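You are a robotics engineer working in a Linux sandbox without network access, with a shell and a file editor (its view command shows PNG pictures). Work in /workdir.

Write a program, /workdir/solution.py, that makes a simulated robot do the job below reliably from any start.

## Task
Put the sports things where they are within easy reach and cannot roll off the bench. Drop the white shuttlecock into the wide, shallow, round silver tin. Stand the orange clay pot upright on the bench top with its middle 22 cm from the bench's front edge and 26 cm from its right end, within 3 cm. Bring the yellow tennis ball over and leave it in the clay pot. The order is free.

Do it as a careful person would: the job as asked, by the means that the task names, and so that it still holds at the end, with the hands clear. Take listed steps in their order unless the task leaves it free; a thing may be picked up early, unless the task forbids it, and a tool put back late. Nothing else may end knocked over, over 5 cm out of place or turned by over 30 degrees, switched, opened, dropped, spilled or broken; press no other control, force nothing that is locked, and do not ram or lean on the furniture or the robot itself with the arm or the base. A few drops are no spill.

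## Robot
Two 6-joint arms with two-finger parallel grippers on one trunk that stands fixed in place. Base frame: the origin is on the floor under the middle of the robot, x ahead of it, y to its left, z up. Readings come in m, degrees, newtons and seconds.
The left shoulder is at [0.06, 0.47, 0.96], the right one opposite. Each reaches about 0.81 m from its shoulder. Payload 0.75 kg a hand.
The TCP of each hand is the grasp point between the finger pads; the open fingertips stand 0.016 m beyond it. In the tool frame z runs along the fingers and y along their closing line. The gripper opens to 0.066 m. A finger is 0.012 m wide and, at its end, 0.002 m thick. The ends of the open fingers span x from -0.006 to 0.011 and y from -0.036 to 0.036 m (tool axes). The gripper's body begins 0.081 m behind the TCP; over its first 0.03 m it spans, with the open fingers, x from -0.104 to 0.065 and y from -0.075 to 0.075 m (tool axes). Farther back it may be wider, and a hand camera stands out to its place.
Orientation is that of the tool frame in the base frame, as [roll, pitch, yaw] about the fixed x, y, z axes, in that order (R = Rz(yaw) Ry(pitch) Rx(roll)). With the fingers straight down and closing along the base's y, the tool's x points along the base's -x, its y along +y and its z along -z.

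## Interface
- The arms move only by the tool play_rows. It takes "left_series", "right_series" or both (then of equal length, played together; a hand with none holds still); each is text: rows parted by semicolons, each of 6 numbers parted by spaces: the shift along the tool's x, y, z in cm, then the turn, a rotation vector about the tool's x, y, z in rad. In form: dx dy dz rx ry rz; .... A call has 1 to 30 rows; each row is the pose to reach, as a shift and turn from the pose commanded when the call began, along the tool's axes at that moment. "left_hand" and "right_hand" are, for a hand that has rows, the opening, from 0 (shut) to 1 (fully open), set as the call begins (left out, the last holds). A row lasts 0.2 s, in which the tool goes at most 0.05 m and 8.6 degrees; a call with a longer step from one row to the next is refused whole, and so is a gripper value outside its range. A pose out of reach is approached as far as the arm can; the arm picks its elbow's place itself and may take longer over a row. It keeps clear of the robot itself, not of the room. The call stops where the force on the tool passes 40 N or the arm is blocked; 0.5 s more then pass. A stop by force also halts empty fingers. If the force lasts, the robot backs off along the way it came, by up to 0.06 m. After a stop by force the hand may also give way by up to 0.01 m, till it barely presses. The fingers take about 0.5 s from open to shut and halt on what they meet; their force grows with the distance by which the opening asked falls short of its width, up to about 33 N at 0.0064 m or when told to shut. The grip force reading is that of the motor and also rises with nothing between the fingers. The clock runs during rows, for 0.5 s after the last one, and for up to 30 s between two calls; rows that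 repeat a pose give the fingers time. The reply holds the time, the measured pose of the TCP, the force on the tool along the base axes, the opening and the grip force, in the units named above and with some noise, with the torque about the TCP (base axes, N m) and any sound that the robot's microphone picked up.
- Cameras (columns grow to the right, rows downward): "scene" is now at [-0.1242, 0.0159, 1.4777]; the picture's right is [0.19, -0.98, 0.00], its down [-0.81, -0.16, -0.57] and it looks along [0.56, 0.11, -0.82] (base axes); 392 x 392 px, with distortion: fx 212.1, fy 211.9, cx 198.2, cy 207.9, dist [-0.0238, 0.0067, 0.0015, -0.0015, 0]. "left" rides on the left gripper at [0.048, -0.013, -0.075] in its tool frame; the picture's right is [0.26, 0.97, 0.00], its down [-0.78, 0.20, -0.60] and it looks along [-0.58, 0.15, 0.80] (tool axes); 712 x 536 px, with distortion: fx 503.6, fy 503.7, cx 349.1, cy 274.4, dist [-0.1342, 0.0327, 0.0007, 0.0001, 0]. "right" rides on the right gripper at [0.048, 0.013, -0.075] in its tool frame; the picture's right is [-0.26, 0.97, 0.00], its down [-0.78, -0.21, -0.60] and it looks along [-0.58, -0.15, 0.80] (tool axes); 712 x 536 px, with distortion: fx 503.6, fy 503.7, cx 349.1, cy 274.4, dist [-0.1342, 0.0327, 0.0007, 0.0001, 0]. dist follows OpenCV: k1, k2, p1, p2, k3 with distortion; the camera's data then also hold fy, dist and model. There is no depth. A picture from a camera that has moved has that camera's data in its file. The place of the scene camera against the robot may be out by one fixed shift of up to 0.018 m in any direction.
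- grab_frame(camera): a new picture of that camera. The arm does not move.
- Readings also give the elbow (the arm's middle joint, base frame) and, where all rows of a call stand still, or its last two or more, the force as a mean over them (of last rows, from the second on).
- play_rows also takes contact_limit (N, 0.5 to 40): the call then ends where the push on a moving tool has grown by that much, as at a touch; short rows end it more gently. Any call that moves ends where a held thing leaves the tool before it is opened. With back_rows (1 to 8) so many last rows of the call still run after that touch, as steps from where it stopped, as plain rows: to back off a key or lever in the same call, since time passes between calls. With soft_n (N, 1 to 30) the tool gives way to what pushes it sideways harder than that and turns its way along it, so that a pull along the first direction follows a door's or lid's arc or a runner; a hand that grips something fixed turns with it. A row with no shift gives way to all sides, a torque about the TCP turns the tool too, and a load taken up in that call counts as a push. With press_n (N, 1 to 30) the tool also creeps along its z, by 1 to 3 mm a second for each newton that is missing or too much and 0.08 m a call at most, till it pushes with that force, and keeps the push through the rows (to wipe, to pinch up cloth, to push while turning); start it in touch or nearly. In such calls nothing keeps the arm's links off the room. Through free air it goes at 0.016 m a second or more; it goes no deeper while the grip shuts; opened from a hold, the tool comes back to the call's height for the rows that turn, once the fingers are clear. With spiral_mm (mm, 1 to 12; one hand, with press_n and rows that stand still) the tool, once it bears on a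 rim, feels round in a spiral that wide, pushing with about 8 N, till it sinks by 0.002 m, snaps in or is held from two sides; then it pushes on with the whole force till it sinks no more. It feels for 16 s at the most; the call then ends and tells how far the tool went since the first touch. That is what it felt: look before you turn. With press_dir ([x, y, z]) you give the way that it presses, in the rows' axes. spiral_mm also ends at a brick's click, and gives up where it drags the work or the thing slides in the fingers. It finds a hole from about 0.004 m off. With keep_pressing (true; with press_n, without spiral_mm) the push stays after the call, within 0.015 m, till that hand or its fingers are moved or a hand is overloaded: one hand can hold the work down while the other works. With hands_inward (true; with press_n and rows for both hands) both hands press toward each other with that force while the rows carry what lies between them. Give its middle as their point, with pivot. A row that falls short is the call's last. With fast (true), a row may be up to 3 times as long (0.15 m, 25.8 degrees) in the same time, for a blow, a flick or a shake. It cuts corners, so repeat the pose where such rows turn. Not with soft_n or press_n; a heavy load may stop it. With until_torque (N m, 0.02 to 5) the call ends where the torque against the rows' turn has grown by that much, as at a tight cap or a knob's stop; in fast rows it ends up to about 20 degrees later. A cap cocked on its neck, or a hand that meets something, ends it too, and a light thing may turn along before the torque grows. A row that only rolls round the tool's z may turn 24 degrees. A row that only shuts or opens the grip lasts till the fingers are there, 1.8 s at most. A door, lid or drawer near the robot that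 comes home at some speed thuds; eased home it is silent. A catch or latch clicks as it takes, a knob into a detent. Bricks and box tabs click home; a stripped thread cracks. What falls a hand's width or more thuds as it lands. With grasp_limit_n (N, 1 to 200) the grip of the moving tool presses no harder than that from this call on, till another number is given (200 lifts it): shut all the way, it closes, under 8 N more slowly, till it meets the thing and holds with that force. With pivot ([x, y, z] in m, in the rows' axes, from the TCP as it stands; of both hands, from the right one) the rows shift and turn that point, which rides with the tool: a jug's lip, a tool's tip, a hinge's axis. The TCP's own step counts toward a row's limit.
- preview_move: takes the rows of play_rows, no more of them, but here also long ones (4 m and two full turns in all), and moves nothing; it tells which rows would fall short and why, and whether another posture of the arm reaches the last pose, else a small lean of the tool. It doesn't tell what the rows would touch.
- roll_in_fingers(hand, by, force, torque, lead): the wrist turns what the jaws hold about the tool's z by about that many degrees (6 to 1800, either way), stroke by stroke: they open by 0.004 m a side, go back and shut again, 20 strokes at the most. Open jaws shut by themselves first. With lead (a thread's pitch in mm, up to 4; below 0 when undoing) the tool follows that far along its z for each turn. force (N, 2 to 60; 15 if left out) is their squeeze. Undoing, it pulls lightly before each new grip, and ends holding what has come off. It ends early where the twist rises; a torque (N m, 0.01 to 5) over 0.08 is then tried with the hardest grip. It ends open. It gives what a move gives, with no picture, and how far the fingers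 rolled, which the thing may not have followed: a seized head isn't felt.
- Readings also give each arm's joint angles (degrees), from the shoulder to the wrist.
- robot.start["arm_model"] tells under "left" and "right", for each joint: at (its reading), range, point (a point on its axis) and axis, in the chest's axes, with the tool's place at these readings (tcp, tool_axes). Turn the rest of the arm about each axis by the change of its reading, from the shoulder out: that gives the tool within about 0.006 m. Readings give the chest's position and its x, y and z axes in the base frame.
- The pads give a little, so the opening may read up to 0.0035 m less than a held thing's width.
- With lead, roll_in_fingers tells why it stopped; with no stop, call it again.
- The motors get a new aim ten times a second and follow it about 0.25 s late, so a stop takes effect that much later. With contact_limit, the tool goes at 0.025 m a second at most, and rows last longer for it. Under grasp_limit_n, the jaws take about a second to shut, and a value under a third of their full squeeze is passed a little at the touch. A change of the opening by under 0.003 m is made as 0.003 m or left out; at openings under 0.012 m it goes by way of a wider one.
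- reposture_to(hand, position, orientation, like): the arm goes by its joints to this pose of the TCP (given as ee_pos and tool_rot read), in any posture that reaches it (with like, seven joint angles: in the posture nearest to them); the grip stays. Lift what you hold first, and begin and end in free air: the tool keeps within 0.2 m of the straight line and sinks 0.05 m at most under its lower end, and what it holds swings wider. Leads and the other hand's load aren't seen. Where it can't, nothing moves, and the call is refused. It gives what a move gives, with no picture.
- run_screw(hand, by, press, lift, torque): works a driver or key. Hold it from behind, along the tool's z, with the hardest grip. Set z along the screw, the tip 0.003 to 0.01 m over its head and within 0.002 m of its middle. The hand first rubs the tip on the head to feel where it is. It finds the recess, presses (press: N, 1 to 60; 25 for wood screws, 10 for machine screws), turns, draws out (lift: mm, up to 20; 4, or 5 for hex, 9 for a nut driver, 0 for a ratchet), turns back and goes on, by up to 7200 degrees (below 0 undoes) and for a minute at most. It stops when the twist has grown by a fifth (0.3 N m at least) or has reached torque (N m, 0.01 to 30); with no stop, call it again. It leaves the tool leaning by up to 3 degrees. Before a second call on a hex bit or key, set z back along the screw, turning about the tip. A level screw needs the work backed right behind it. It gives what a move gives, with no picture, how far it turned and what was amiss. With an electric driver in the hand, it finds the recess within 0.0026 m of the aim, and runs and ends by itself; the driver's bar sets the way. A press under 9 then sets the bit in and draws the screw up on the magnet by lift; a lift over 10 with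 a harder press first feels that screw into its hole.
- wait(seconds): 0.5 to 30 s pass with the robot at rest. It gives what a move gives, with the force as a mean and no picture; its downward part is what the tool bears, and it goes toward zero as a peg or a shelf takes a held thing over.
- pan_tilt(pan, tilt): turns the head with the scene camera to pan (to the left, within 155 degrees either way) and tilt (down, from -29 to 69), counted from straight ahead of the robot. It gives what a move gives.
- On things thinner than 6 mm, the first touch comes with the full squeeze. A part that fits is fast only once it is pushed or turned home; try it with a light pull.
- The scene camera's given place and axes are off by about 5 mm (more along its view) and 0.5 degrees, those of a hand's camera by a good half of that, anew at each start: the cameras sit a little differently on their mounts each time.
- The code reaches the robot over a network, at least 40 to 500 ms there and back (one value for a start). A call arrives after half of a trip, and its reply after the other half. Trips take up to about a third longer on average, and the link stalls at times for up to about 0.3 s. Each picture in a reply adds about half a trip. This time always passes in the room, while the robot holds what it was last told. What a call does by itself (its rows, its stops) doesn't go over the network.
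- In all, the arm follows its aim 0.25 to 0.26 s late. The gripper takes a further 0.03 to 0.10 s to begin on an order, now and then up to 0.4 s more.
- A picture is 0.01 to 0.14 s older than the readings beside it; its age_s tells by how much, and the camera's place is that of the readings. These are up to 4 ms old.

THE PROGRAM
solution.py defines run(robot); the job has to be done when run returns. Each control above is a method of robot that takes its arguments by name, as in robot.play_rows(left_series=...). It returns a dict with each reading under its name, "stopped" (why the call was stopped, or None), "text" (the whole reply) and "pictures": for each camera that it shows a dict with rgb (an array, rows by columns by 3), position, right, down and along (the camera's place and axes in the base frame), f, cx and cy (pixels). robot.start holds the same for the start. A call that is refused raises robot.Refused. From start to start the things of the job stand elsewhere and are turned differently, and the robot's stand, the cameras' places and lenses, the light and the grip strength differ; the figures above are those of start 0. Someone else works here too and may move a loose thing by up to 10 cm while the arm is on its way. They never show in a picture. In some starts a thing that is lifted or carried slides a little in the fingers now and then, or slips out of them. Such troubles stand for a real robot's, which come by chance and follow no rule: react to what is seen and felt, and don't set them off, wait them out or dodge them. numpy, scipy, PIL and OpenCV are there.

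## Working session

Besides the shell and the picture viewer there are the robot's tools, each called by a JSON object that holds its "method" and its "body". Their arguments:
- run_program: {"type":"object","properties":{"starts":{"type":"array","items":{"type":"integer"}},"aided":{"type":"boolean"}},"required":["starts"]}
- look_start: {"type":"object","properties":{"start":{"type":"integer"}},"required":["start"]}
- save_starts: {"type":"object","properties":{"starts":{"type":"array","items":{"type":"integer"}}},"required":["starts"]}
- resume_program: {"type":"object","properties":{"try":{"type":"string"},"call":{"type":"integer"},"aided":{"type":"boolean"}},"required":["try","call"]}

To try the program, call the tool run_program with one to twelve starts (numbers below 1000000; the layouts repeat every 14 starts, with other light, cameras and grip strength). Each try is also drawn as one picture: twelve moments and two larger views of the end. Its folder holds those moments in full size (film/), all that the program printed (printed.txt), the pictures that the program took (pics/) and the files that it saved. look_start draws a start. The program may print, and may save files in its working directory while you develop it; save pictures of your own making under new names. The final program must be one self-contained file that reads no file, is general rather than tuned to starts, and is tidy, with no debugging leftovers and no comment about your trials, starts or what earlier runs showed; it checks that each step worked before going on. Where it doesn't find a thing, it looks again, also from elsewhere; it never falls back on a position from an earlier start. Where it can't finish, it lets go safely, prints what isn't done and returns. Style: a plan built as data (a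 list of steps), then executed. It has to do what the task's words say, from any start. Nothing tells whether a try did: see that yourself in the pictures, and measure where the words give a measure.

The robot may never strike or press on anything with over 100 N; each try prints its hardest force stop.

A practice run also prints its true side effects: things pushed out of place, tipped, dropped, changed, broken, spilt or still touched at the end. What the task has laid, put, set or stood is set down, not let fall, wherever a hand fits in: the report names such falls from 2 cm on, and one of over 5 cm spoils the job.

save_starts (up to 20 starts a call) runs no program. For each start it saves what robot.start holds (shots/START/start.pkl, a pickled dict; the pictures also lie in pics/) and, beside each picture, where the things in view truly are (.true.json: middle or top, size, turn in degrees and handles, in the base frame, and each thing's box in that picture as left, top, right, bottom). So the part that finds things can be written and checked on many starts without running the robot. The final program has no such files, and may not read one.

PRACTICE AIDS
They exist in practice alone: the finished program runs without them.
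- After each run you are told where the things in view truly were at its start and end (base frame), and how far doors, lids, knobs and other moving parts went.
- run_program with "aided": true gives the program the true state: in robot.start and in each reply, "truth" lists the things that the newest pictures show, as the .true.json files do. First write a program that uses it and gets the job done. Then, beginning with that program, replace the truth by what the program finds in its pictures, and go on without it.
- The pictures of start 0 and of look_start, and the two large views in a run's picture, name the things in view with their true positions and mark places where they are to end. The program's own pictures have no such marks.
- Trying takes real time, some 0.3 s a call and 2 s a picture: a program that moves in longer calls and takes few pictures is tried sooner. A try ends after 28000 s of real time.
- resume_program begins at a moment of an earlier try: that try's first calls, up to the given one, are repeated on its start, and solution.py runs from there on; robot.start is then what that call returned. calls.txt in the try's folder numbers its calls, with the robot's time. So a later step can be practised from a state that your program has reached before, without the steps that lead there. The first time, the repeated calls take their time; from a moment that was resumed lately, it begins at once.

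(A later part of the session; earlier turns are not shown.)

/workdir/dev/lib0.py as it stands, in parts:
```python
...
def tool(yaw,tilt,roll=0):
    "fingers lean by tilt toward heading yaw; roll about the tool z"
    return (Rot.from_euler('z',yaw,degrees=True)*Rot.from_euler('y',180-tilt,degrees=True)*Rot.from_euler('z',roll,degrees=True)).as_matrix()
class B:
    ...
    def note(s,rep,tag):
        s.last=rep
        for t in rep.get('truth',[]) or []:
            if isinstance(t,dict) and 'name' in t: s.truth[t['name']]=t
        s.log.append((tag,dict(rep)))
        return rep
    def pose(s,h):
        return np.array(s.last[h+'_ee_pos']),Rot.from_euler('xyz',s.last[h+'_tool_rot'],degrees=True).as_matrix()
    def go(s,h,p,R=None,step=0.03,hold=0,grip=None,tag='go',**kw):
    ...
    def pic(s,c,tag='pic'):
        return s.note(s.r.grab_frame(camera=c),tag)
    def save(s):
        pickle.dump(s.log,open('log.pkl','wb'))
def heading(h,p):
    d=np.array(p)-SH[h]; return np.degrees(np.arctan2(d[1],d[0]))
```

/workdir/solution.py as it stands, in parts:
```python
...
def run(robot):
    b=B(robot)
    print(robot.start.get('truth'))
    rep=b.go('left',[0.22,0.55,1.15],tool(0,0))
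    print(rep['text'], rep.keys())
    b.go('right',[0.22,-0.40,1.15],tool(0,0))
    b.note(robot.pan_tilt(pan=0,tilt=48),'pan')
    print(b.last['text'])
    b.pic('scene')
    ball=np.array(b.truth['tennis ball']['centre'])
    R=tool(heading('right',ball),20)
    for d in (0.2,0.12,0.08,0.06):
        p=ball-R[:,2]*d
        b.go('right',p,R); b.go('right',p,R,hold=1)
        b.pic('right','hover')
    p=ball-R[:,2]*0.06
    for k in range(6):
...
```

{"method": "run_program", "body": {"starts": [3], "aided": true}}

```text
start 3: the program crashed; ended at 8 s after 4 calls; force stops 0; side effects: none; picture: runs/002_start3/film.png
truly, at the start (base frame, m): shuttlecock middle [0.317, 0.15, 0.902], turned 18.0 degrees; chain bath tin middle [0.537, 0.112, 0.89], turned -119.0 degrees; clay pot middle [0.491, -0.316, 0.907], turned -93.0 degrees; parts bench top top [0.43, 0.3, 0.86], turned -90.0 degrees; tennis ball middle [0.374, 0.007, 0.893], turned 20.0 degrees; oil measuring jug middle [0.54, -0.042, 0.925], turned -90.0 degrees; shop rag middle [0.47, 0.301, 0.861], its own corners [[0.339, 0.335, 0.861], [0.34, 0.333, 0.863], [0.575, 0.38, 0.863], [0.575, 0.382, 0.861]], 52% lying open; angles drawer middle [0.416, -0.07, 0.723], slid to 0.0 (shut 0.0, open 0.408); wax tin middle [0.29, 0.44, 0.873], turned -90.0 degrees
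truly, at the end (base frame, m): shuttlecock middle [0.317, 0.15, 0.902], turned 18.0 degrees; chain bath tin middle [0.537, 0.112, 0.89], turned -119.0 degrees; clay pot middle [0.491, -0.316, 0.907], turned -93.0 degrees; parts bench top top [0.43, 0.3, 0.86], turned -90.0 degrees; tennis ball middle [0.374, 0.007, 0.893], turned 20.0 degrees; empty soda can middle [0.31, 0.65, 0.921], turned -90.0 degrees; wax pad middle [0.288, 0.575, 0.874]; wax tin middle [0.29, 0.44, 0.873], turned -90.0 degrees; empty soda can middle [0.31, 0.75, 0.921], turned -90.0 degrees
truly, parts that move: angles drawer slides from 0 (shut) to 408 (open) mm: 0 at the start, 0 to 0 on the way, 0 at the end
4, 0.0, 102.2, 1.2, 110.0, -27.8]
left_elbow: [-0.0332, 0.4201, 1.2469]
right_ee_pos: [0.3108, -0.169, 1.1411]
right_tool_rot: [-179.5, -0.6, -179.9]
right_ft_force: [1.0, 3.3, 2.4]
right_torque: [-0.06, -0.01, -0.03]
right_gripper_width: 0.0659
right_gripper_force: 0.2
right_joint angles: [50.1, 9.9, 0.0, 61.5, 0.2, 109.3, 50.0]
right_elbow: [0.1311, -0.3851, 1.245]
left joints allow a turn about the tool's z of: [140.0, -200.0]
chest position: [-0.0001, -0.0001, 0.9599]
chest axes: [[1.0, 0.0, 0.0], [0.0, 1.0, 0.0], [0.0, 0.0, 1.0]]
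head pan, tilt: [-8.5, 55.0] dict_keys(['stopped', 'text', 't', 'left_ee_pos', 'left_tool_rot', 'left_ft_force', 'left_torque', 'left_gripper_width', 'left_gripper_force', 'left_joint angles', 'left_elbow', 'right_ee_pos', 'right_tool_rot', 'right_ft_force', 'right_torque', 'right_gripper_width', 'right_gripper_force', 'right_joint angles', 'right_elbow', "left joints allow a turn about the tool's z of", 'chest position', 'chest axes', 'head pan, tilt', 'truth', 'pictures'])
go right t 6.3 err mm [1.5 1.9 0.6] deg [ 0.5 -0.1  0. ] F [7.6, 4.4, 9.4] w 0.0659 0.1 None []
t: 7.5
left_ee_pos: [0.2158, 0.5515, 1.1467]
left_tool_rot: [-178.7, 0.1, -179.7]
left_ft_force: [-4.3, -3.7, -5.2]
left_torque: [-0.05, 0.26, 0.04]
left_gripper_width: 0.0659
left_gripper_force: 0.0
left_joint angles: [-28.9, -31.4, 0.0, 102.0, 1.2, 109.9, -28.2]
left_elbow: [-0.032, 0.419, 1.247]
right_ee_pos: [0.2209, -0.3993, 1.1501]
right_tool_rot: [179.6, 0.0, 179.9]
right_ft_force: [7.3, 5.7, 9.1]
right_torque: [0.1, -0.27, -0.04]
right_gripper_width: 0.0659
right_gripper_force: 0.0
right_joint angles: [23.3, -31.6, 0.0, 101.5, 0.5, 110.0, 23.4]
right_elbow: [-0.038, -0.512, 1.2472]
chest position: [-0.0001, -0.0001, 0.9599]
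chest axes: [[1.0, 0.0, 0.0], [0.0, 1.0, 0.0], [0.0, 0.0, 1.0]]
head pan, tilt: [0.0, 48.0]
Traceback (most recent call last):
  File "solution.py", line 51, in run
    b.go('right',p,R); b.go('right',p,R,hold=1)
    ~~~~^^^^^^^^^^^^^
  File "solution.py", line 19, in go
    p0,R0=s.pose(h)
          ~~~~~~^^^
  File "solution.py", line 17, in pose
    return np.array(s.last[h+'_ee_pos']),Rot.from_euler('xyz',s.last[h+'_tool_rot'],degrees=True).as_matrix()
                    ~~~~~~^^^^^^^^^^^^^
KeyError: 'right_ee_pos'
```

```bash
cd /workdir; sed -i "s/        s.last=rep$/        s.last={**s.last,**rep}/; s/s.log.append((tag,dict(rep)))/s.log.append((tag,{**{k:v for k,v in s.last.items() if k!='pictures'},'pictures':rep.get('pictures',{}),'alltruth':dict(s.truth)}))/" dev/lib0.py solution.py; sed -i "/print(robot.start.get('truth'))/d; /print(rep\['text'\], rep.keys())/d; /print(b.last\['text'\])/d; s/    b.pic('scene')$/    print(b.pic('scene')['text'])/" solution.py
```

```text
(no output)
```

{"method": "run_program", "body": {"starts": [3], "aided": true}}

```text
start 3: the program ran to its end; ended at 36 s after 36 calls; force stops 0; side effects: tennis ball is still touched; picture: runs/003_start3/film.png
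truly, at the start (base frame, m): shuttlecock middle [0.317, 0.15, 0.902], turned 18.0 degrees; chain bath tin middle [0.537, 0.112, 0.89], turned -119.0 degrees; clay pot middle [0.491, -0.316, 0.907], turned -93.0 degrees; parts bench top top [0.43, 0.3, 0.86], turned -90.0 degrees; tennis ball middle [0.374, 0.007, 0.893], turned 20.0 degrees; oil measuring jug middle [0.54, -0.042, 0.925], turned -90.0 degrees; shop rag middle [0.47, 0.301, 0.861], its own corners [[0.339, 0.335, 0.861], [0.34, 0.333, 0.863], [0.575, 0.38, 0.863], [0.575, 0.382, 0.861]], 52% lying open; angles drawer middle [0.416, -0.07, 0.723], slid to 0.0 (shut 0.0, open 0.408); wax tin middle [0.29, 0.44, 0.873], turned -90.0 degrees
truly, at the end (base frame, m): shuttlecock middle [0.317, 0.15, 0.902], turned 18.0 degrees; chain bath tin middle [0.537, 0.112, 0.89], turned -119.0 degrees; clay pot middle [0.491, -0.316, 0.907], turned -93.0 degrees; parts bench top top [0.43, 0.3, 0.86], turned -90.0 degrees; tennis ball middle [0.371, 0.009, 0.918], turned 31.0 degrees; oil measuring jug middle [0.54, -0.042, 0.925], turned -90.0 degrees; angles drawer middle [0.416, -0.07, 0.723], slid to 0.0 (shut 0.0, open 0.408); empty soda can middle [0.31, 0.65, 0.921], turned -90.0 degrees; wax pad middle [0.288, 0.575, 0.874]; wax tin middle [0.29, 0.44, 0.873], turned -90.0 degrees; grout sponge middle [0.68, 0.02, 0.883]; shop rag middle [0.47, 0.301, 0.861], its own corners [[0.339, 0.335, 0.861], [0.34, 0.333, 0.863], [0.575, 0.38, 0.863], [0.575, 0.382, 0.861]], 52% lying open; empty soda can middle [0.31, 0.75, 0.921], turned -90.0 degrees; sanding sponge middle [0.68, 0.18, 0.873]; M12 x 25 drawer middle [0.77, -0.029, 1.083], slid to 0.0 (shut 0.0, open 0.115); M12 x 20 drawer middle [0.77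, 0.065, 1.083], slid to 0.0 (shut 0.0, open 0.115)
truly, parts that move: angles drawer slides from 0 (shut) to 408 (open) mm: 0 at the start, 0 to 0 on the way, 0 at the end; M12 x 25 drawer slides from 0 (shut) to 115 (open) mm: 0 at the start, 0 to 0 on the way, 0 at the end; M12 x 30 drawer slides from 0 (shut) to 115 (open) mm: 0 at the start, 0 to 0 on the way, 0 at the end; M10 x 25 drawer slides from 0 (shut) to 115 (open) mm: 0 at the start, 0 to 0 on the way, 0 at the end; M12 x 20 drawer slides from 0 (shut) to 115 (open) mm: 0 at the start, 0 to 0 on the way, 0 at the end
go left t 3.8 err mm [-3.8  0.1 -4.4] deg [-1.4  0.5  0.1] F [-7.0, -5.4, -10.9] w 0.0659 0.2 None []
go right t 6.2 err mm [1.4 1.3 0.5] deg [ 0.5 -0.2  0. ] F [7.5, 4.4, 9.4] w 0.0659 0.1 None []
taken
go right t 11.0 err mm [-2.2 -5.1 -2.6] deg [-0.9  0.  -0.5] F [-10.7, -16.5, -8.7] w 0.0659 0.1 None []
go right t 12.1 err mm [-1.6  2.5  0.8] deg [0.3 0.  0.6] F [-11.9, -17.0, -9.7] w 0.0659 0.1 None []
go right t 13.7 err mm [1.7 4.1 6.9] deg [ 0.8 -0.5  0.3] F [2.3, 2.6, 7.6] w 0.0659 0.0 None []
go right t 14.8 err mm [ 0.4 -0.  -2.1] deg [-0.3 -0.  -0.1] F [4.5, 4.9, 7.2] w 0.0659 0.0 None []
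go right t 16.0 err mm [-0.4 -1.2  2.2] deg [-0.   0.  -0.1] F [1.7, 3.2, 6.7] w 0.0659 0.0 None []
go right t 17.1 err mm [ 0.4 -0.4 -1.2] deg [-0.1  0.1 -0.2] F [0.3, 0.7, 5.6] w 0.0659 0.1 None []
go right t 18.1 err mm [ 0.6 -0.5 -0.2] deg [-0.1 -0.1  0.2] F [1.1, -0.1, 3.6] w 0.0659 0.0 None []
go right t 19.2 err mm [ 0.5 -0.3 -1.5] deg [-0.1 -0.   0.2] F [-1.8, -4.0, 2.4] w 0.0659 0.0 None []
go right t 20.4 err mm [ 0.5 -0.3 -1.7] deg [ 0.1  0.3 -0.2] F [1.2, 1.2, 2.9] w 0.0659 0.1 None []
go right t 21.5 err mm [-0.4  0.4 -1.9] deg [-0.3 -0.  -0.2] F [-1.4, -3.2, -0.3] w 0.0659 0.0 None []
go right t 22.5 err mm [-0.2 -0.  -2.2] deg [-0.3 -0.   0.1] F [-3.7, -4.3, -1.4] w 0.0659 0.0 None []
go right t 23.6 err mm [-0.3  0.3 -2.1] deg [0.  0.2 0.1] F [0.7, 0.8, 0.0] w 0.0659 0.0 None []
go right t 24.6 err mm [ 0.3 -0.9 -2.2] deg [-0.1  0.3  0.1] F [-2.1, -4.6, -2.7] w 0.0659 0.0 None []
go right t 25.6 err mm [-0.2 -0.7 -2.1] deg [-0.2  0.4  0. ] F [-1.3, -4.2, -3.7] w 0.0659 0.1 None []
taken
go right t 27.7 err mm [-1.3  0.8 12.1] deg [ 1.  -0.9  0.1] F [-4.9, -5.4, 3.7] w 0.0659 0.0 None []
[0.374, 0.007, 0.893]
go right t 29.6 err mm [ 2.4 -1.7 -1.6] deg [-0.4 -0.2 -0.2] F [-11.5, -18.6, -0.8] w 0.0659 0.0 None []
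[0.377, 0.007, 0.893]
go right t 30.8 err mm [ 0.1 -0.9 -0.7] deg [-0.1  0.4 -0.3] F [-9.8, -16.9, 0.9] w 0.0659 0.1 None []
[0.374, 0.009, 0.893]
go right t 32.1 err mm [-1.  -0.1 -0.9] deg [-0.3  0.2 -0. ] F [-9.7, -17.6, 0.1] w 0.0659 0.1 None []
[0.374, 0.01, 0.893]
grip right t 33.9 err mm [0.4 2.4 0.2] deg [ 0.4 -0.3  0.3] F [-5.2, -7.1, 1.3] w 0.0566 31.5 None []
go right t 36.0 err mm [ -3.   -1.5 -25.8] deg [-1.9  1.3  0.2] F [-1.1, -1.1, -9.0] w 0.0562 31.7 None []
[0.371, 0.009, 0.918]
```

View /workdir/runs/003_start3/film.png

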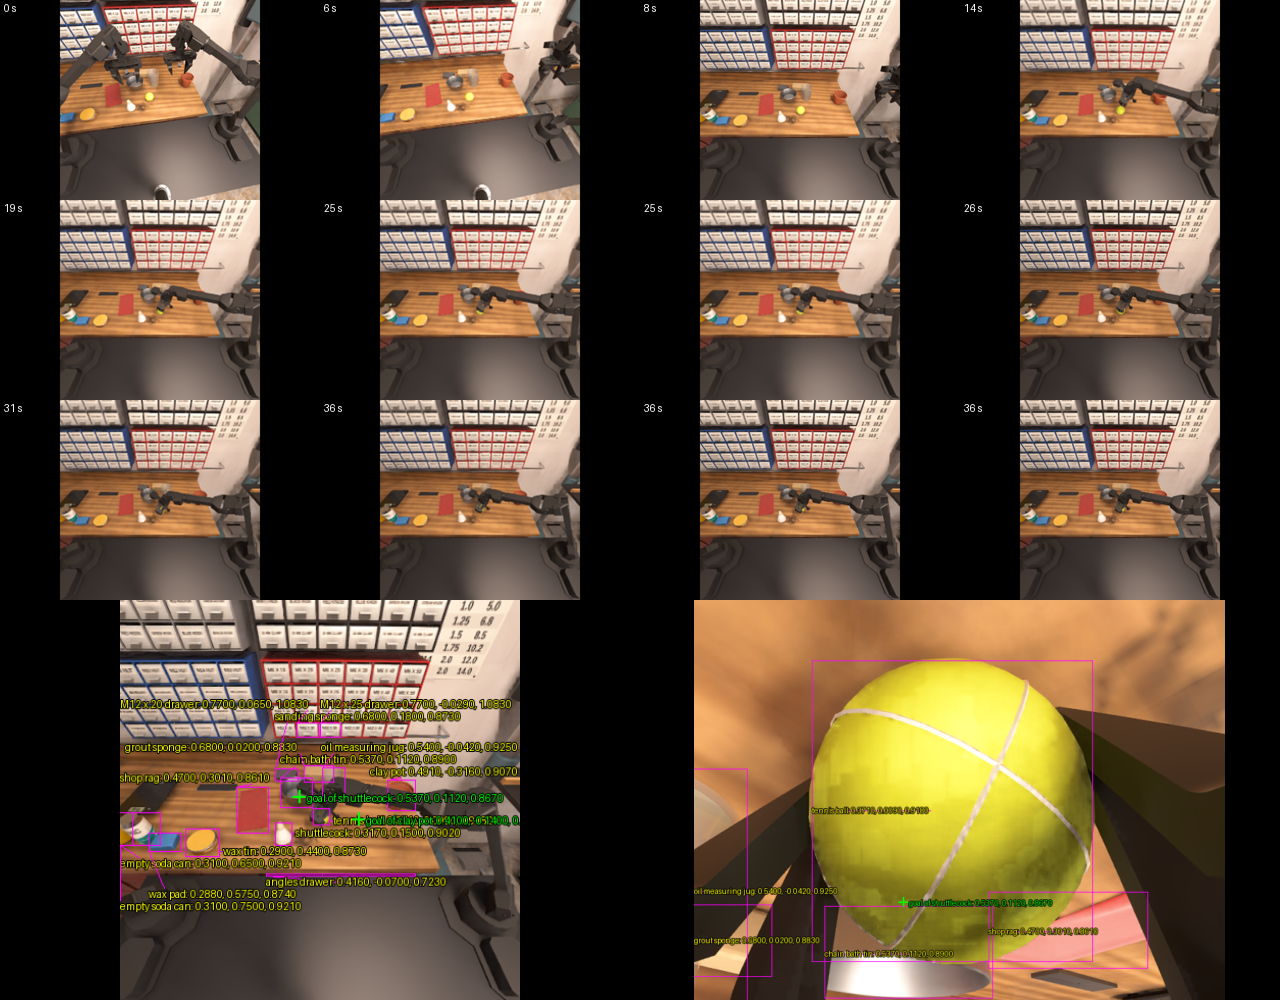

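```bash
cd /workdir; ls runs/003_start3 runs/003_start3/pics runs/003_start3/film| tr '\n' ' '; cat > dev/mont.py <<'EOF'
import sys,cv2,numpy as np,glob
def mont(ims,cols=4,w=475,out='m1.png',labels=None):
    r=[]
    for i,im in enumerate(ims):
        s=w/im.shape[1]; h=int(w*536/712)
        s=min(s,h/im.shape[0])
        im=cv2.resize(im,None,fx=s,fy=s,interpolation=cv2.INTER_AREA if s<1 else cv2.INTER_CUBIC)
        c=np.zeros((h,w,3),np.uint8); c[:min(h,im.shape[0]),:min(w,im.shape[1])]=im[:h,:w]
        if labels: cv2.putText(c,str(labels[i]),(4,h-6),0,0.5,(0,255,0),1)
        r.append(c)
    while len(r)%cols: r.append(np.zeros_like(r[0]))
    cv2.imwrite(out,np.vstack([np.hstack(r[i:i+cols]) for i in range(0,len(r),cols)]))
if __name__=='__main__':
    fs=sys.argv[3:]
    mont([cv2.imread(f) for f in fs],int(sys.argv[1]),int(sys.argv[2]),labels=[f.split('/')[-1] for f in fs])
EOF
python3 dev/mont.py 4 420 $(ls runs/003_start3/pics/*_right.png | tail -n 10) $(ls runs/003_start3/pics/*_scene.png | tail -n 2)
```

```text
runs/003_start3: calls.txt film film.png log.pkl pics printed.txt solution.py  runs/003_start3/film: 00_0s.png 01_6s.png 02_8s.png 03_14s.png 04_19s.png 05_25s.png 06_25s.png 07_26s.png 08_31s.png 09_36s.png 10_36s.png 11_36s.png  runs/003_start3/pics: 000_left.json 000_left.png 000_right.json 000_right.png 000_scene.json 000_scene.png 005_scene.json 005_scene.png 008_right.json 008_right.png 012_right.json 012_right.png 015_right.json 015_right.png 019_right.json 019_right.png 027_scene.json 027_scene.png 029_right.json 029_right.png 031_right.json 031_right.png 034_right.json 034_right.png 036_right.json 036_right.png 038_right.json 038_right.png 041_right.json 041_right.png 042_scene.json 042_scene.png 
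```

View /workdir/m1.png

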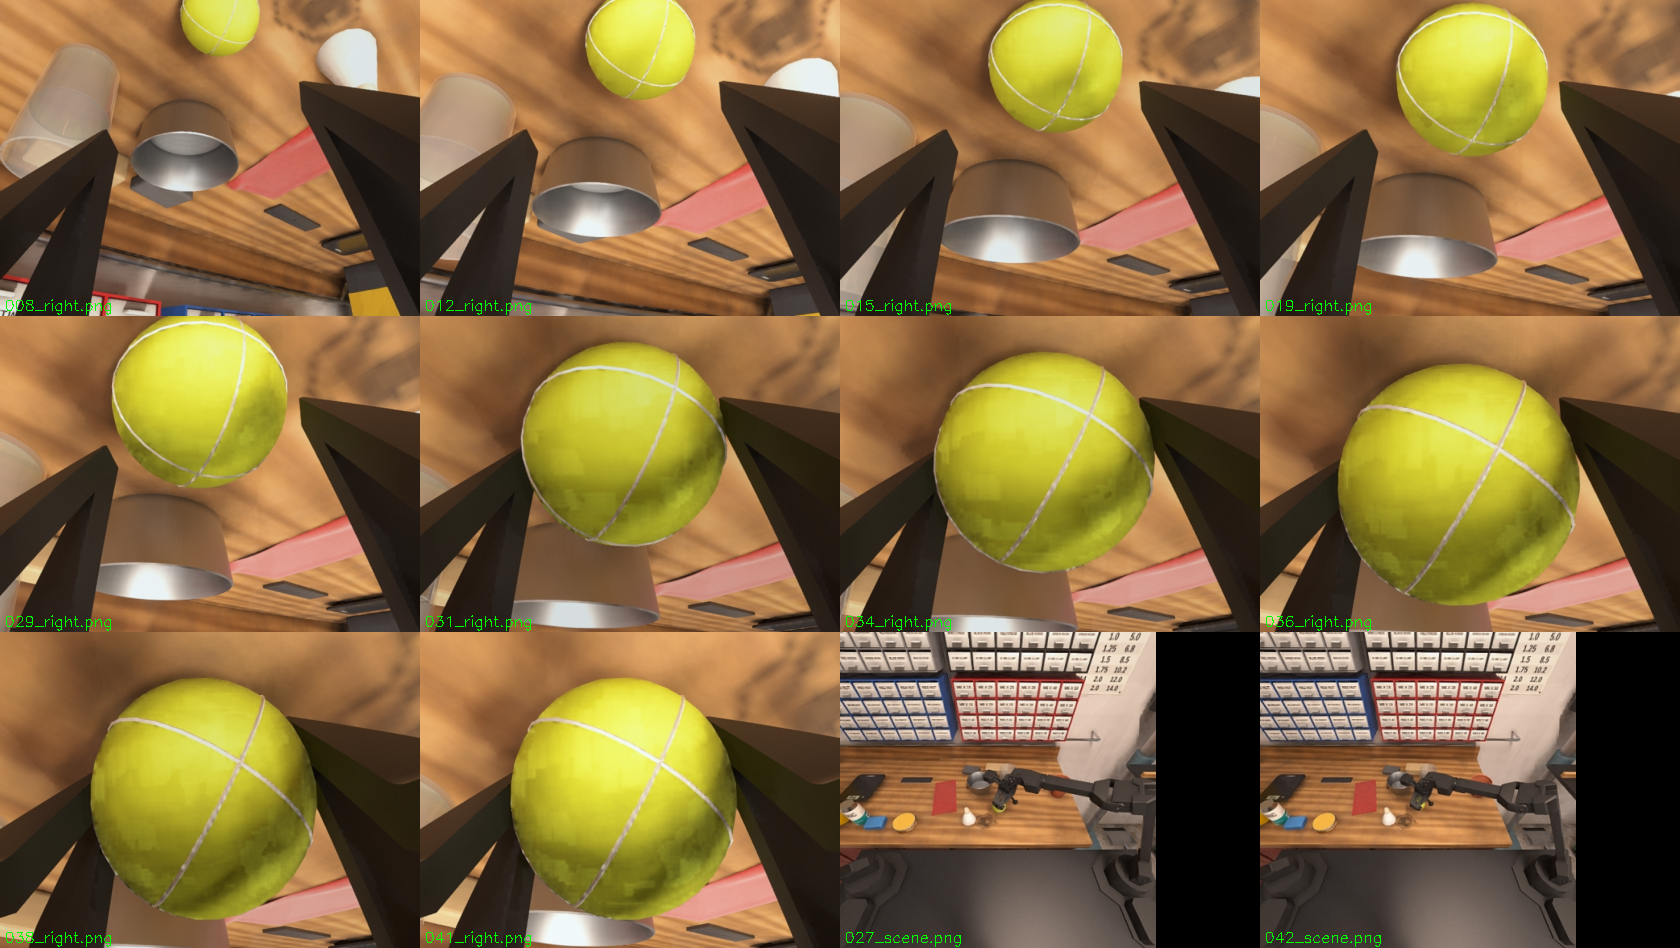

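```bash
cd /workdir; cat >> dev/lib0.py <<'EOF'
def reach(b,h,p,R,n=3,tol=0.003,**kw):
    for i in range(n):
        rep=b.go(h,p,R,**kw)
        if rep['stopped'] or np.linalg.norm(b.pose(h)[0]-p)<tol: break
EOF
cat dev/lib0.py > solution.py; cat >> solution.py <<'EOF'
def run(robot):
    b=B(robot)
    T={k:np.array(v['centre']) for k,v in b.truth.items() if 'centre' in v}
    # left hand looks at shuttlecock
    s=T['shuttlecock']+[0,0,0.035]
    R=tool(heading('left',s),10)
    for d,back in ((0.12,0.06),(0.07,0.01),(0.04,0)):
        reach(b,'left',s-R[:,2]*d+R[:,0]*back,R); b.pic('left','shuttle')
    reach(b,'left',s+[0,0,0.15],R)
    reach(b,'left',[0.28,0.25,1.12],tool(-60,30))
    pot=T['clay pot']+[0,0,0.048]
    R=tool(heading('right',pot),5)
    for d,back in ((0.15,0.08),(0.08,0.02),(0.04,0.0)):
        reach(b,'right',pot-R[:,2]*d+R[:,0]*back,R); b.pic('right','pot')
    reach(b,'right',pot+[-0.15,0,0.12],R)
    reach(b,'right',pot+[-0.16,0,0.0],tool(0,35)); b.pic('right','potside')
    reach(b,'right',[0.30,-0.2,1.1],tool(0,0))
    reach(b,'right',[0.30,-0.08,1.1],tool(0,0))
    reach(b,'left',[0.30,0.12,1.12],tool(-90,60)); b.pic('left','hand'); b.pic('scene')
    reach(b,'right',[0.30,-0.08,1.1],tool(45,0))
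    reach(b,'right',[0.30,-0.08,1.1],tool(90,0)); b.pic('left','hand'); b.pic('scene')
    b.save()
EOF
```

```text
(no output)
```

{"method": "run_program", "body": {"starts": [17], "aided": true}}

```text
start 17: the program ran to its end; ended at 44 s after 40 calls; force stops 0; side effects: none; picture: runs/004_start17/film.png
truly, at the start (base frame, m): shuttlecock middle [0.317, 0.15, 0.902], turned 18.0 degrees; chain bath tin middle [0.537, 0.112, 0.89], turned -119.0 degrees; clay pot middle [0.491, -0.316, 0.907], turned -93.0 degrees; parts bench top top [0.43, 0.3, 0.86], turned -90.0 degrees; tennis ball middle [0.374, 0.007, 0.893], turned 20.0 degrees; oil measuring jug middle [0.54, -0.042, 0.925], turned -90.0 degrees; shop rag middle [0.47, 0.301, 0.861], its own corners [[0.339, 0.335, 0.861], [0.34, 0.333, 0.863], [0.575, 0.38, 0.863], [0.575, 0.382, 0.861]], 52% lying open; wax tin middle [0.29, 0.44, 0.873], turned -90.0 degrees; angles drawer middle [0.416, -0.07, 0.723], slid to 0.0 (shut 0.0, open 0.408)
truly, at the end (base frame, m): shuttlecock middle [0.317, 0.15, 0.902], turned 18.0 degrees; chain bath tin middle [0.537, 0.112, 0.89], turned -119.0 degrees; clay pot middle [0.491, -0.316, 0.907], turned -93.0 degrees; parts bench top top [0.43, 0.3, 0.86], turned -90.0 degrees; tennis ball middle [0.374, 0.007, 0.893], turned 20.0 degrees; oil measuring jug middle [0.54, -0.042, 0.925], turned -90.0 degrees; shop rag middle [0.47, 0.301, 0.861], its own corners [[0.339, 0.335, 0.861], [0.34, 0.333, 0.863], [0.575, 0.38, 0.863], [0.575, 0.382, 0.861]], 52% lying open; angles drawer middle [0.416, -0.07, 0.723], slid to 0.0 (shut 0.0, open 0.408); wax tin middle [0.29, 0.44, 0.873], turned -90.0 degrees; grout sponge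 middle [0.68, 0.02, 0.883]
truly, parts that move: angles drawer slides from 0 (shut) to 408 (open) mm: 0 at the start, 0 to 0 on the way, 0 at the end; M10 x 50 drawer slides from 0 (shut) to 115 (open) mm: 0 at the start, 0 to 0 on the way, 0 at the end; M8 x 50 drawer slides from 0 (shut) to 115 (open) mm: 0 at the start, 0 to 0 on the way, 0 at the end; M12 x 40 drawer slides from 0 (shut) to 115 (open) mm: 0 at the start, 0 to 0 on the way, 0 at the end; M10 x 40 drawer slides from 0 (shut) to 115 (open) mm: 0 at the start, 0 to 0 on the way, 0 at the end; M8 x 40 drawer slides from 0 (shut) to 115 (open) mm: 0 at the start, 0 to 0 on the way, 0 at the end; M6 x 50 drawer slides from 0 (shut) to 115 (open) mm: 0 at the start, 0 to 0 on the way, 0 at the end; M12 x 30 drawer slides from 0 (shut) to 115 (open) mm: 0 at the start, 0 to 0 on the way, 0 at the end
1.9  1.2] deg [-0.2 -0.4 -0.2] F [3.1, -1.7, 8.2] w 0.0659 0.0 None []
go left t 9.3 err mm [ -1.7  -1.3 -13.1] deg [1.2 0.9 0.2] F [-6.4, 7.1, -9.0] w 0.0659 0.0 None []
go left t 10.3 err mm [ 1.2 -1.5 -5.2] deg [0.6 0.6 0.3] F [-2.9, 2.1, -10.3] w 0.0659 0.2 None []
go left t 11.2 err mm [ 0.9 -0.4 -2.3] deg [ 0.5  0.4 -0.1] F [-1.3, 0.8, -9.7] w 0.0659 0.0 None []
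go left t 12.7 err mm [-0.4  1.7  8.1] deg [-1.1 -1.  -0.3] F [7.3, -7.7, 9.2] w 0.0659 0.0 None []
go left t 13.6 err mm [-1.4  3.2  5.4] deg [-1.1 -0.7  0.3] F [4.0, -0.8, 7.9] w 0.0659 0.0 None []
go left t 14.6 err mm [-1.1  0.9  1.1] deg [-0.5 -0.2  0. ] F [-0.4, 1.3, 2.1] w 0.0659 0.0 None []
go right t 16.8 err mm [1.5 0.2 0.1] deg [ 0.3  0.5 -0.1] F [9.5, 3.8, 7.4] w 0.0659 0.0 None []
go right t 18.6 err mm [-3.4 -2.9  2.9] deg [ 0.1 -0.1  0.2] F [-15.5, -6.7, -5.3] w 0.0659 0.0 None []
go right t 19.5 err mm [ 0.1 -0.4 -0.3] deg [-0.  -0.2  0.1] F [-16.4, -5.8, -6.1] w 0.0659 0.1 None []
go right t 21.0 err mm [-0.2  1.   1.2] deg [-0.3  0.3 -0.3] F [-16.9, -7.3, -3.9] w 0.0659 0.0 None []
go right t 23.3 err mm [ 6.   1.7 -6.9] deg [-0.2 -0.2 -0.1] F [13.0, 7.1, 5.8] w 0.0659 0.0 None []
go right t 24.2 err mm [-0.8 -0.5 -1.4] deg [-0.   0.1 -0.1] F [9.8, 5.3, 2.4] w 0.0659 0.0 None []
go right t 26.3 err mm [ 1.1 -0.7  5.4] deg [ 0.6 -0.4 -0.2] F [6.1, 5.5, 3.7] w 0.0659 0.0 None []
go right t 27.1 err mm [-0.5  1.7  4.2] deg [ 0.5 -1.1 -0.1] F [1.0, 0.5, 5.5] w 0.0659 0.0 None []
go right t 28.1 err mm [-0.9 -0.1 -0.9] deg [-0.1 -0.   0.5] F [-1.3, 3.0, 6.0] w 0.0659 0.1 None []
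go right t 30.5 err mm [ 0.4 -3.3 -5.5] deg [-0.8  0.2 -0.2] F [-9.5, -10.7, -10.1] w 0.0659 0.0 None []
go right t 31.4 err mm [-0.6  1.3  0.2] deg [-0.1  0.3 -0.1] F [-8.7, -11.9, -10.9] w 0.0659 0.2 None []
go right t 33.0 err mm [-1.6 -0.2 -1.8] deg [-0.1  0.3  0.2] F [-11.4, -19.8, -14.2] w 0.0659 0.1 None []
go left t 35.0 err mm [ 0.   2.  -3.7] deg [0.7 0.2 0.3] F [-11.2, 6.8, -7.4] w 0.0659 0.1 None []
go left t 36.0 err mm [ 0.5 -0.7  0. ] deg [-0.2  0.  -0.1] F [-11.3, 8.1, -6.9] w 0.0659 0.1 None []
go right t 39.0 err mm [1.6 2.3 0.8] deg [-0.2 -0.1 -0.3] F [4.4, 7.8, 7.6] w 0.0659 0.1 None []
go right t 41.4 err mm [ 2.3  2.1 -8.2] deg [-0.8  0.4 -0.1] F [10.3, 16.0, 8.2] w 0.0659 0.0 None []
go right t 42.3 err mm [ 1.2  1.8 -7. ] deg [-0.6  0.6  0.2] F [6.3, 10.3, 0.8] w 0.0659 0.0 None []
go right t 43.3 err mm [-0.2 -1.7  2.1] deg [-0.1 -0.   0.2] F [9.9, 14.3, 7.0] w 0.0659 0.0 None []
```

```bash
cd /workdir; python3 dev/mont.py 3 600 $(ls runs/004_start17/pics/*.png | tail -n +4 | grep -v scene)
```

```text
(no output)
```

View /workdir/m1.png

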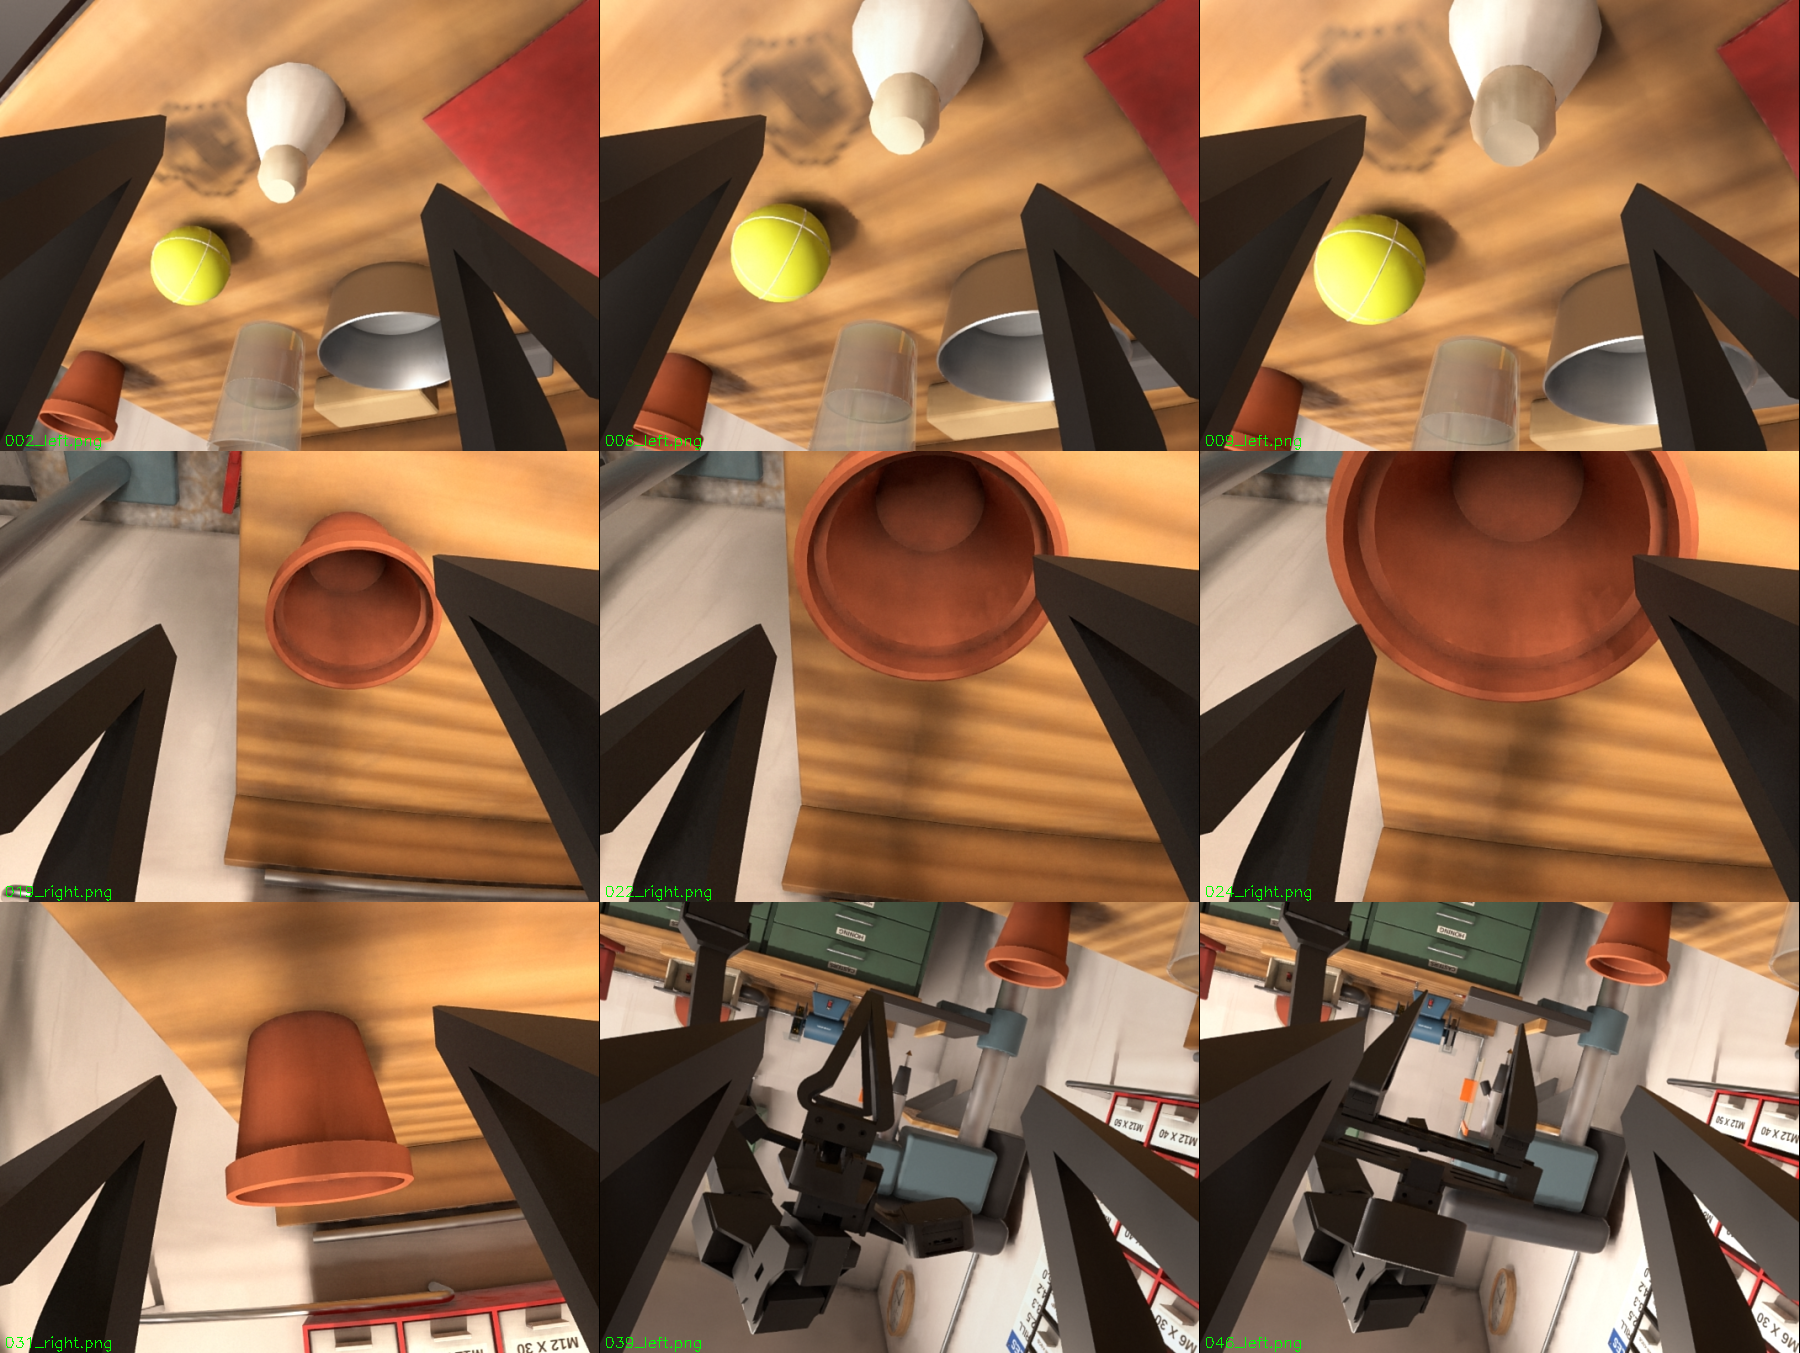

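```bash
cd /workdir; cat > dev/geo.py <<'EOF'
import numpy as np, cv2, pickle
from scipy.spatial.transform import Rotation as Rot
def K(p): return np.array([[p['f'],0,p['cx']],[0,p.get('fy',p['f']),p['cy']],[0,0,1.]])
def Rc(p): return np.array([p['right'],p['down'],p['along']])
def proj(p,X,dR=None,dt=None,pivot=None):
    X=np.asarray(X,float).reshape(-1,3)
    if dR is not None:
        X=(X-pivot-dt)@Rot.from_rotvec(dR).as_matrix()+pivot
    c=(X-p['position'])@Rc(p).T
    return cv2.projectPoints(c,np.zeros(3),np.zeros(3),K(p),np.array(p['dist'],float))[0].reshape(-1,2)
def rays(p,uv):
    n=cv2.undistortPointsIter(np.asarray(uv,float).reshape(-1,1,2),K(p),np.array(p['dist'],float),None,None,(3,50,1e-9)).reshape(-1,2)
    d=np.c_[n,np.ones(len(n))]@Rc(p); return d/np.linalg.norm(d,axis=1)[:,None]
def circ(c,r,n=90):
    a=np.linspace(0,2*np.pi,n,endpoint=False); return np.c_[c[0]+r*np.cos(a),c[1]+r*np.sin(a),np.full(n,c[2])]
def pose(e,h): return np.array(e[h+'_ee_pos']),Rot.from_euler('xyz',e[h+'_tool_rot'],degrees=True).as_matrix()
EOF
python3 - <<'EOF'
import cv2,numpy as np
def crop(f,x0,y0,x1,y1,s):
    im=cv2.imread(f)[y0:y1,x0:x1]; im=cv2.resize(im,None,fx=s,fy=s,interpolation=cv2.INTER_CUBIC)
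    im=(255*(im/255.)**0.7).astype(np.uint8)
    for x in range((x0//20+1)*20,x1,20):
        X=int((x-x0+.5)*s); cv2.line(im,(X,0),(X,8),(0,255,0)); cv2.putText(im,str(x),(X-12,20),0,0.35,(0,255,0))
    for y in range((y0//20+1)*20,y1,20):
        Y=int((y-y0+.5)*s); cv2.line(im,(0,Y),(8,Y),(0,255,0)); cv2.putText(im,str(y),(10,Y+4),0,0.35,(0,255,0))
    return im
a=crop('runs/004_start17/pics/046_left.png',140,80,420,380,3)
b=crop('runs/004_start17/pics/039_left.png',200,80,480,380,3)
cv2.imwrite('m1.png',np.hstack([a,b]))
EOF
```

```text
(no output)
```

View /workdir/m1.png

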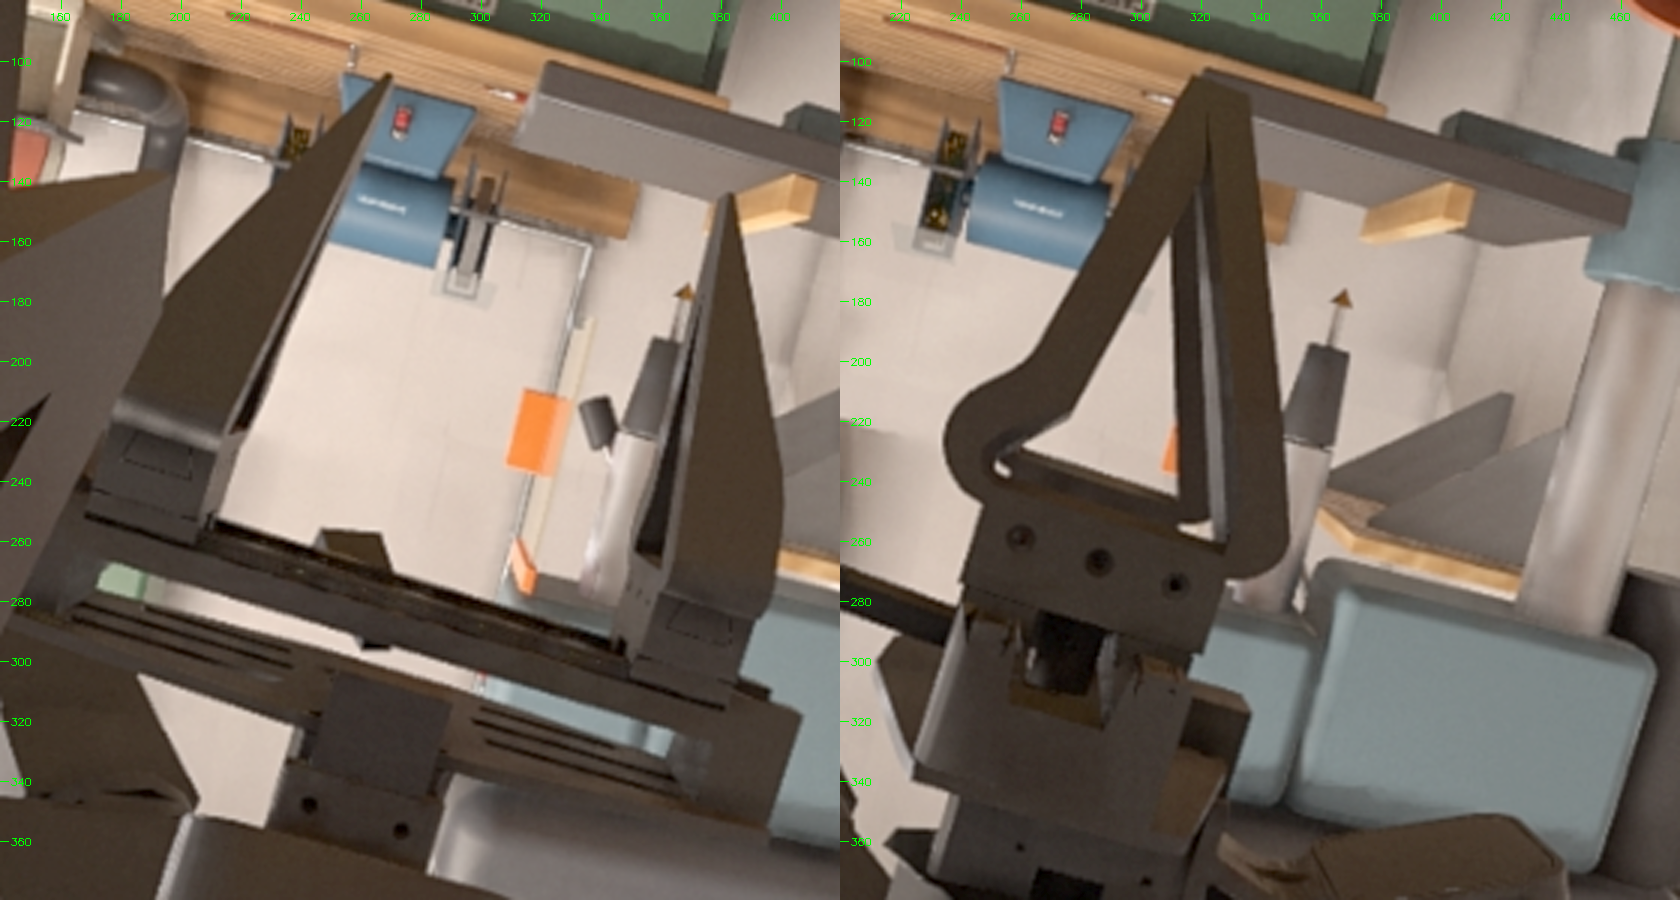

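{"method": "save_starts", "body": {"starts": [100,101,102,103,104,105,106,107,108,109,110,111,112,113,114,115,116,117,118,119]}}

```text
shots/100: start.pkl, pics/000_scene.true.json, pics/000_right.true.json, pics/000_left.true.json
shots/101: start.pkl, pics/000_scene.true.json, pics/000_right.true.json, pics/000_left.true.json
shots/102: start.pkl, pics/000_scene.true.json, pics/000_right.true.json, pics/000_left.true.json
shots/103: start.pkl, pics/000_scene.true.json, pics/000_right.true.json, pics/000_left.true.json
shots/104: start.pkl, pics/000_scene.true.json, pics/000_right.true.json, pics/000_left.true.json
shots/105: start.pkl, pics/000_scene.true.json, pics/000_right.true.json, pics/000_left.true.json
shots/106: start.pkl, pics/000_scene.true.json, pics/000_right.true.json, pics/000_left.true.json
shots/107: start.pkl, pics/000_scene.true.json, pics/000_right.true.json, pics/000_left.true.json
shots/108: start.pkl, pics/000_scene.true.json, pics/000_right.true.json, pics/000_left.true.json
shots/109: start.pkl, pics/000_scene.true.json, pics/000_right.true.json, pics/000_left.true.json
shots/110: start.pkl, pics/000_scene.true.json, pics/000_right.true.json, pics/000_left.true.json
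shots/111: start.pkl, pics/000_scene.true.json, pics/000_right.true.json, pics/000_left.true.json
shots/112: start.pkl, pics/000_scene.true.json, pics/000_right.true.json, pics/000_left.true.json
shots/113: start.pkl, pics/000_scene.true.json, pics/000_right.true.json, pics/000_left.true.json
shots/114: start.pkl, pics/000_scene.true.json, pics/000_right.true.json, pics/000_left.true.json
shots/115: start.pkl, pics/000_scene.true.json, pics/000_right.true.json, pics/000_left.true.json
shots/116: start.pkl, pics/000_scene.true.json, pics/000_right.true.json, pics/000_left.true.json
shots/117: start.pkl, pics/000_scene.true.json, pics/000_right.true.json, pics/000_left.true.json
shots/118: start.pkl, pics/000_scene.true.json, pics/000_right.true.json, pics/000_left.true.json
shots/119: start.pkl, pics/000_scene.true.json, pics/000_right.true.json, pics/000_left.true.json
```

{"method": "save_starts", "body": {"starts": [120,121,122,123,124,125,126,127,128,129,130,131,132,133,134,135,136,137,138,139]}}

```text
shots/120: start.pkl, pics/000_scene.true.json, pics/000_right.true.json, pics/000_left.true.json
shots/121: start.pkl, pics/000_scene.true.json, pics/000_right.true.json, pics/000_left.true.json
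shots/122: start.pkl, pics/000_scene.true.json, pics/000_right.true.json, pics/000_left.true.json
shots/123: start.pkl, pics/000_scene.true.json, pics/000_right.true.json, pics/000_left.true.json
shots/124: start.pkl, pics/000_scene.true.json, pics/000_right.true.json, pics/000_left.true.json
shots/125: start.pkl, pics/000_scene.true.json, pics/000_right.true.json, pics/000_left.true.json
shots/126: start.pkl, pics/000_scene.true.json, pics/000_right.true.json, pics/000_left.true.json
shots/127: start.pkl, pics/000_scene.true.json, pics/000_right.true.json, pics/000_left.true.json
shots/128: start.pkl, pics/000_scene.true.json, pics/000_right.true.json, pics/000_left.true.json
shots/129: start.pkl, pics/000_scene.true.json, pics/000_right.true.json, pics/000_left.true.json
shots/130: start.pkl, pics/000_scene.true.json, pics/000_right.true.json, pics/000_left.true.json
shots/131: start.pkl, pics/000_scene.true.json, pics/000_right.true.json, pics/000_left.true.json
shots/132: start.pkl, pics/000_scene.true.json, pics/000_right.true.json, pics/000_left.true.json
shots/133: start.pkl, pics/000_scene.true.json, pics/000_right.true.json, pics/000_left.true.json
shots/134: start.pkl, pics/000_scene.true.json, pics/000_right.true.json, pics/000_left.true.json
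shots/135: start.pkl, pics/000_scene.true.json, pics/000_right.true.json, pics/000_left.true.json
shots/136: start.pkl, pics/000_scene.true.json, pics/000_right.true.json, pics/000_left.true.json
shots/137: start.pkl, pics/000_scene.true.json, pics/000_right.true.json, pics/000_left.true.json
shots/138: start.pkl, pics/000_scene.true.json, pics/000_right.true.json, pics/000_left.true.json
shots/139: start.pkl, pics/000_scene.true.json, pics/000_right.true.json, pics/000_left.true.json
```

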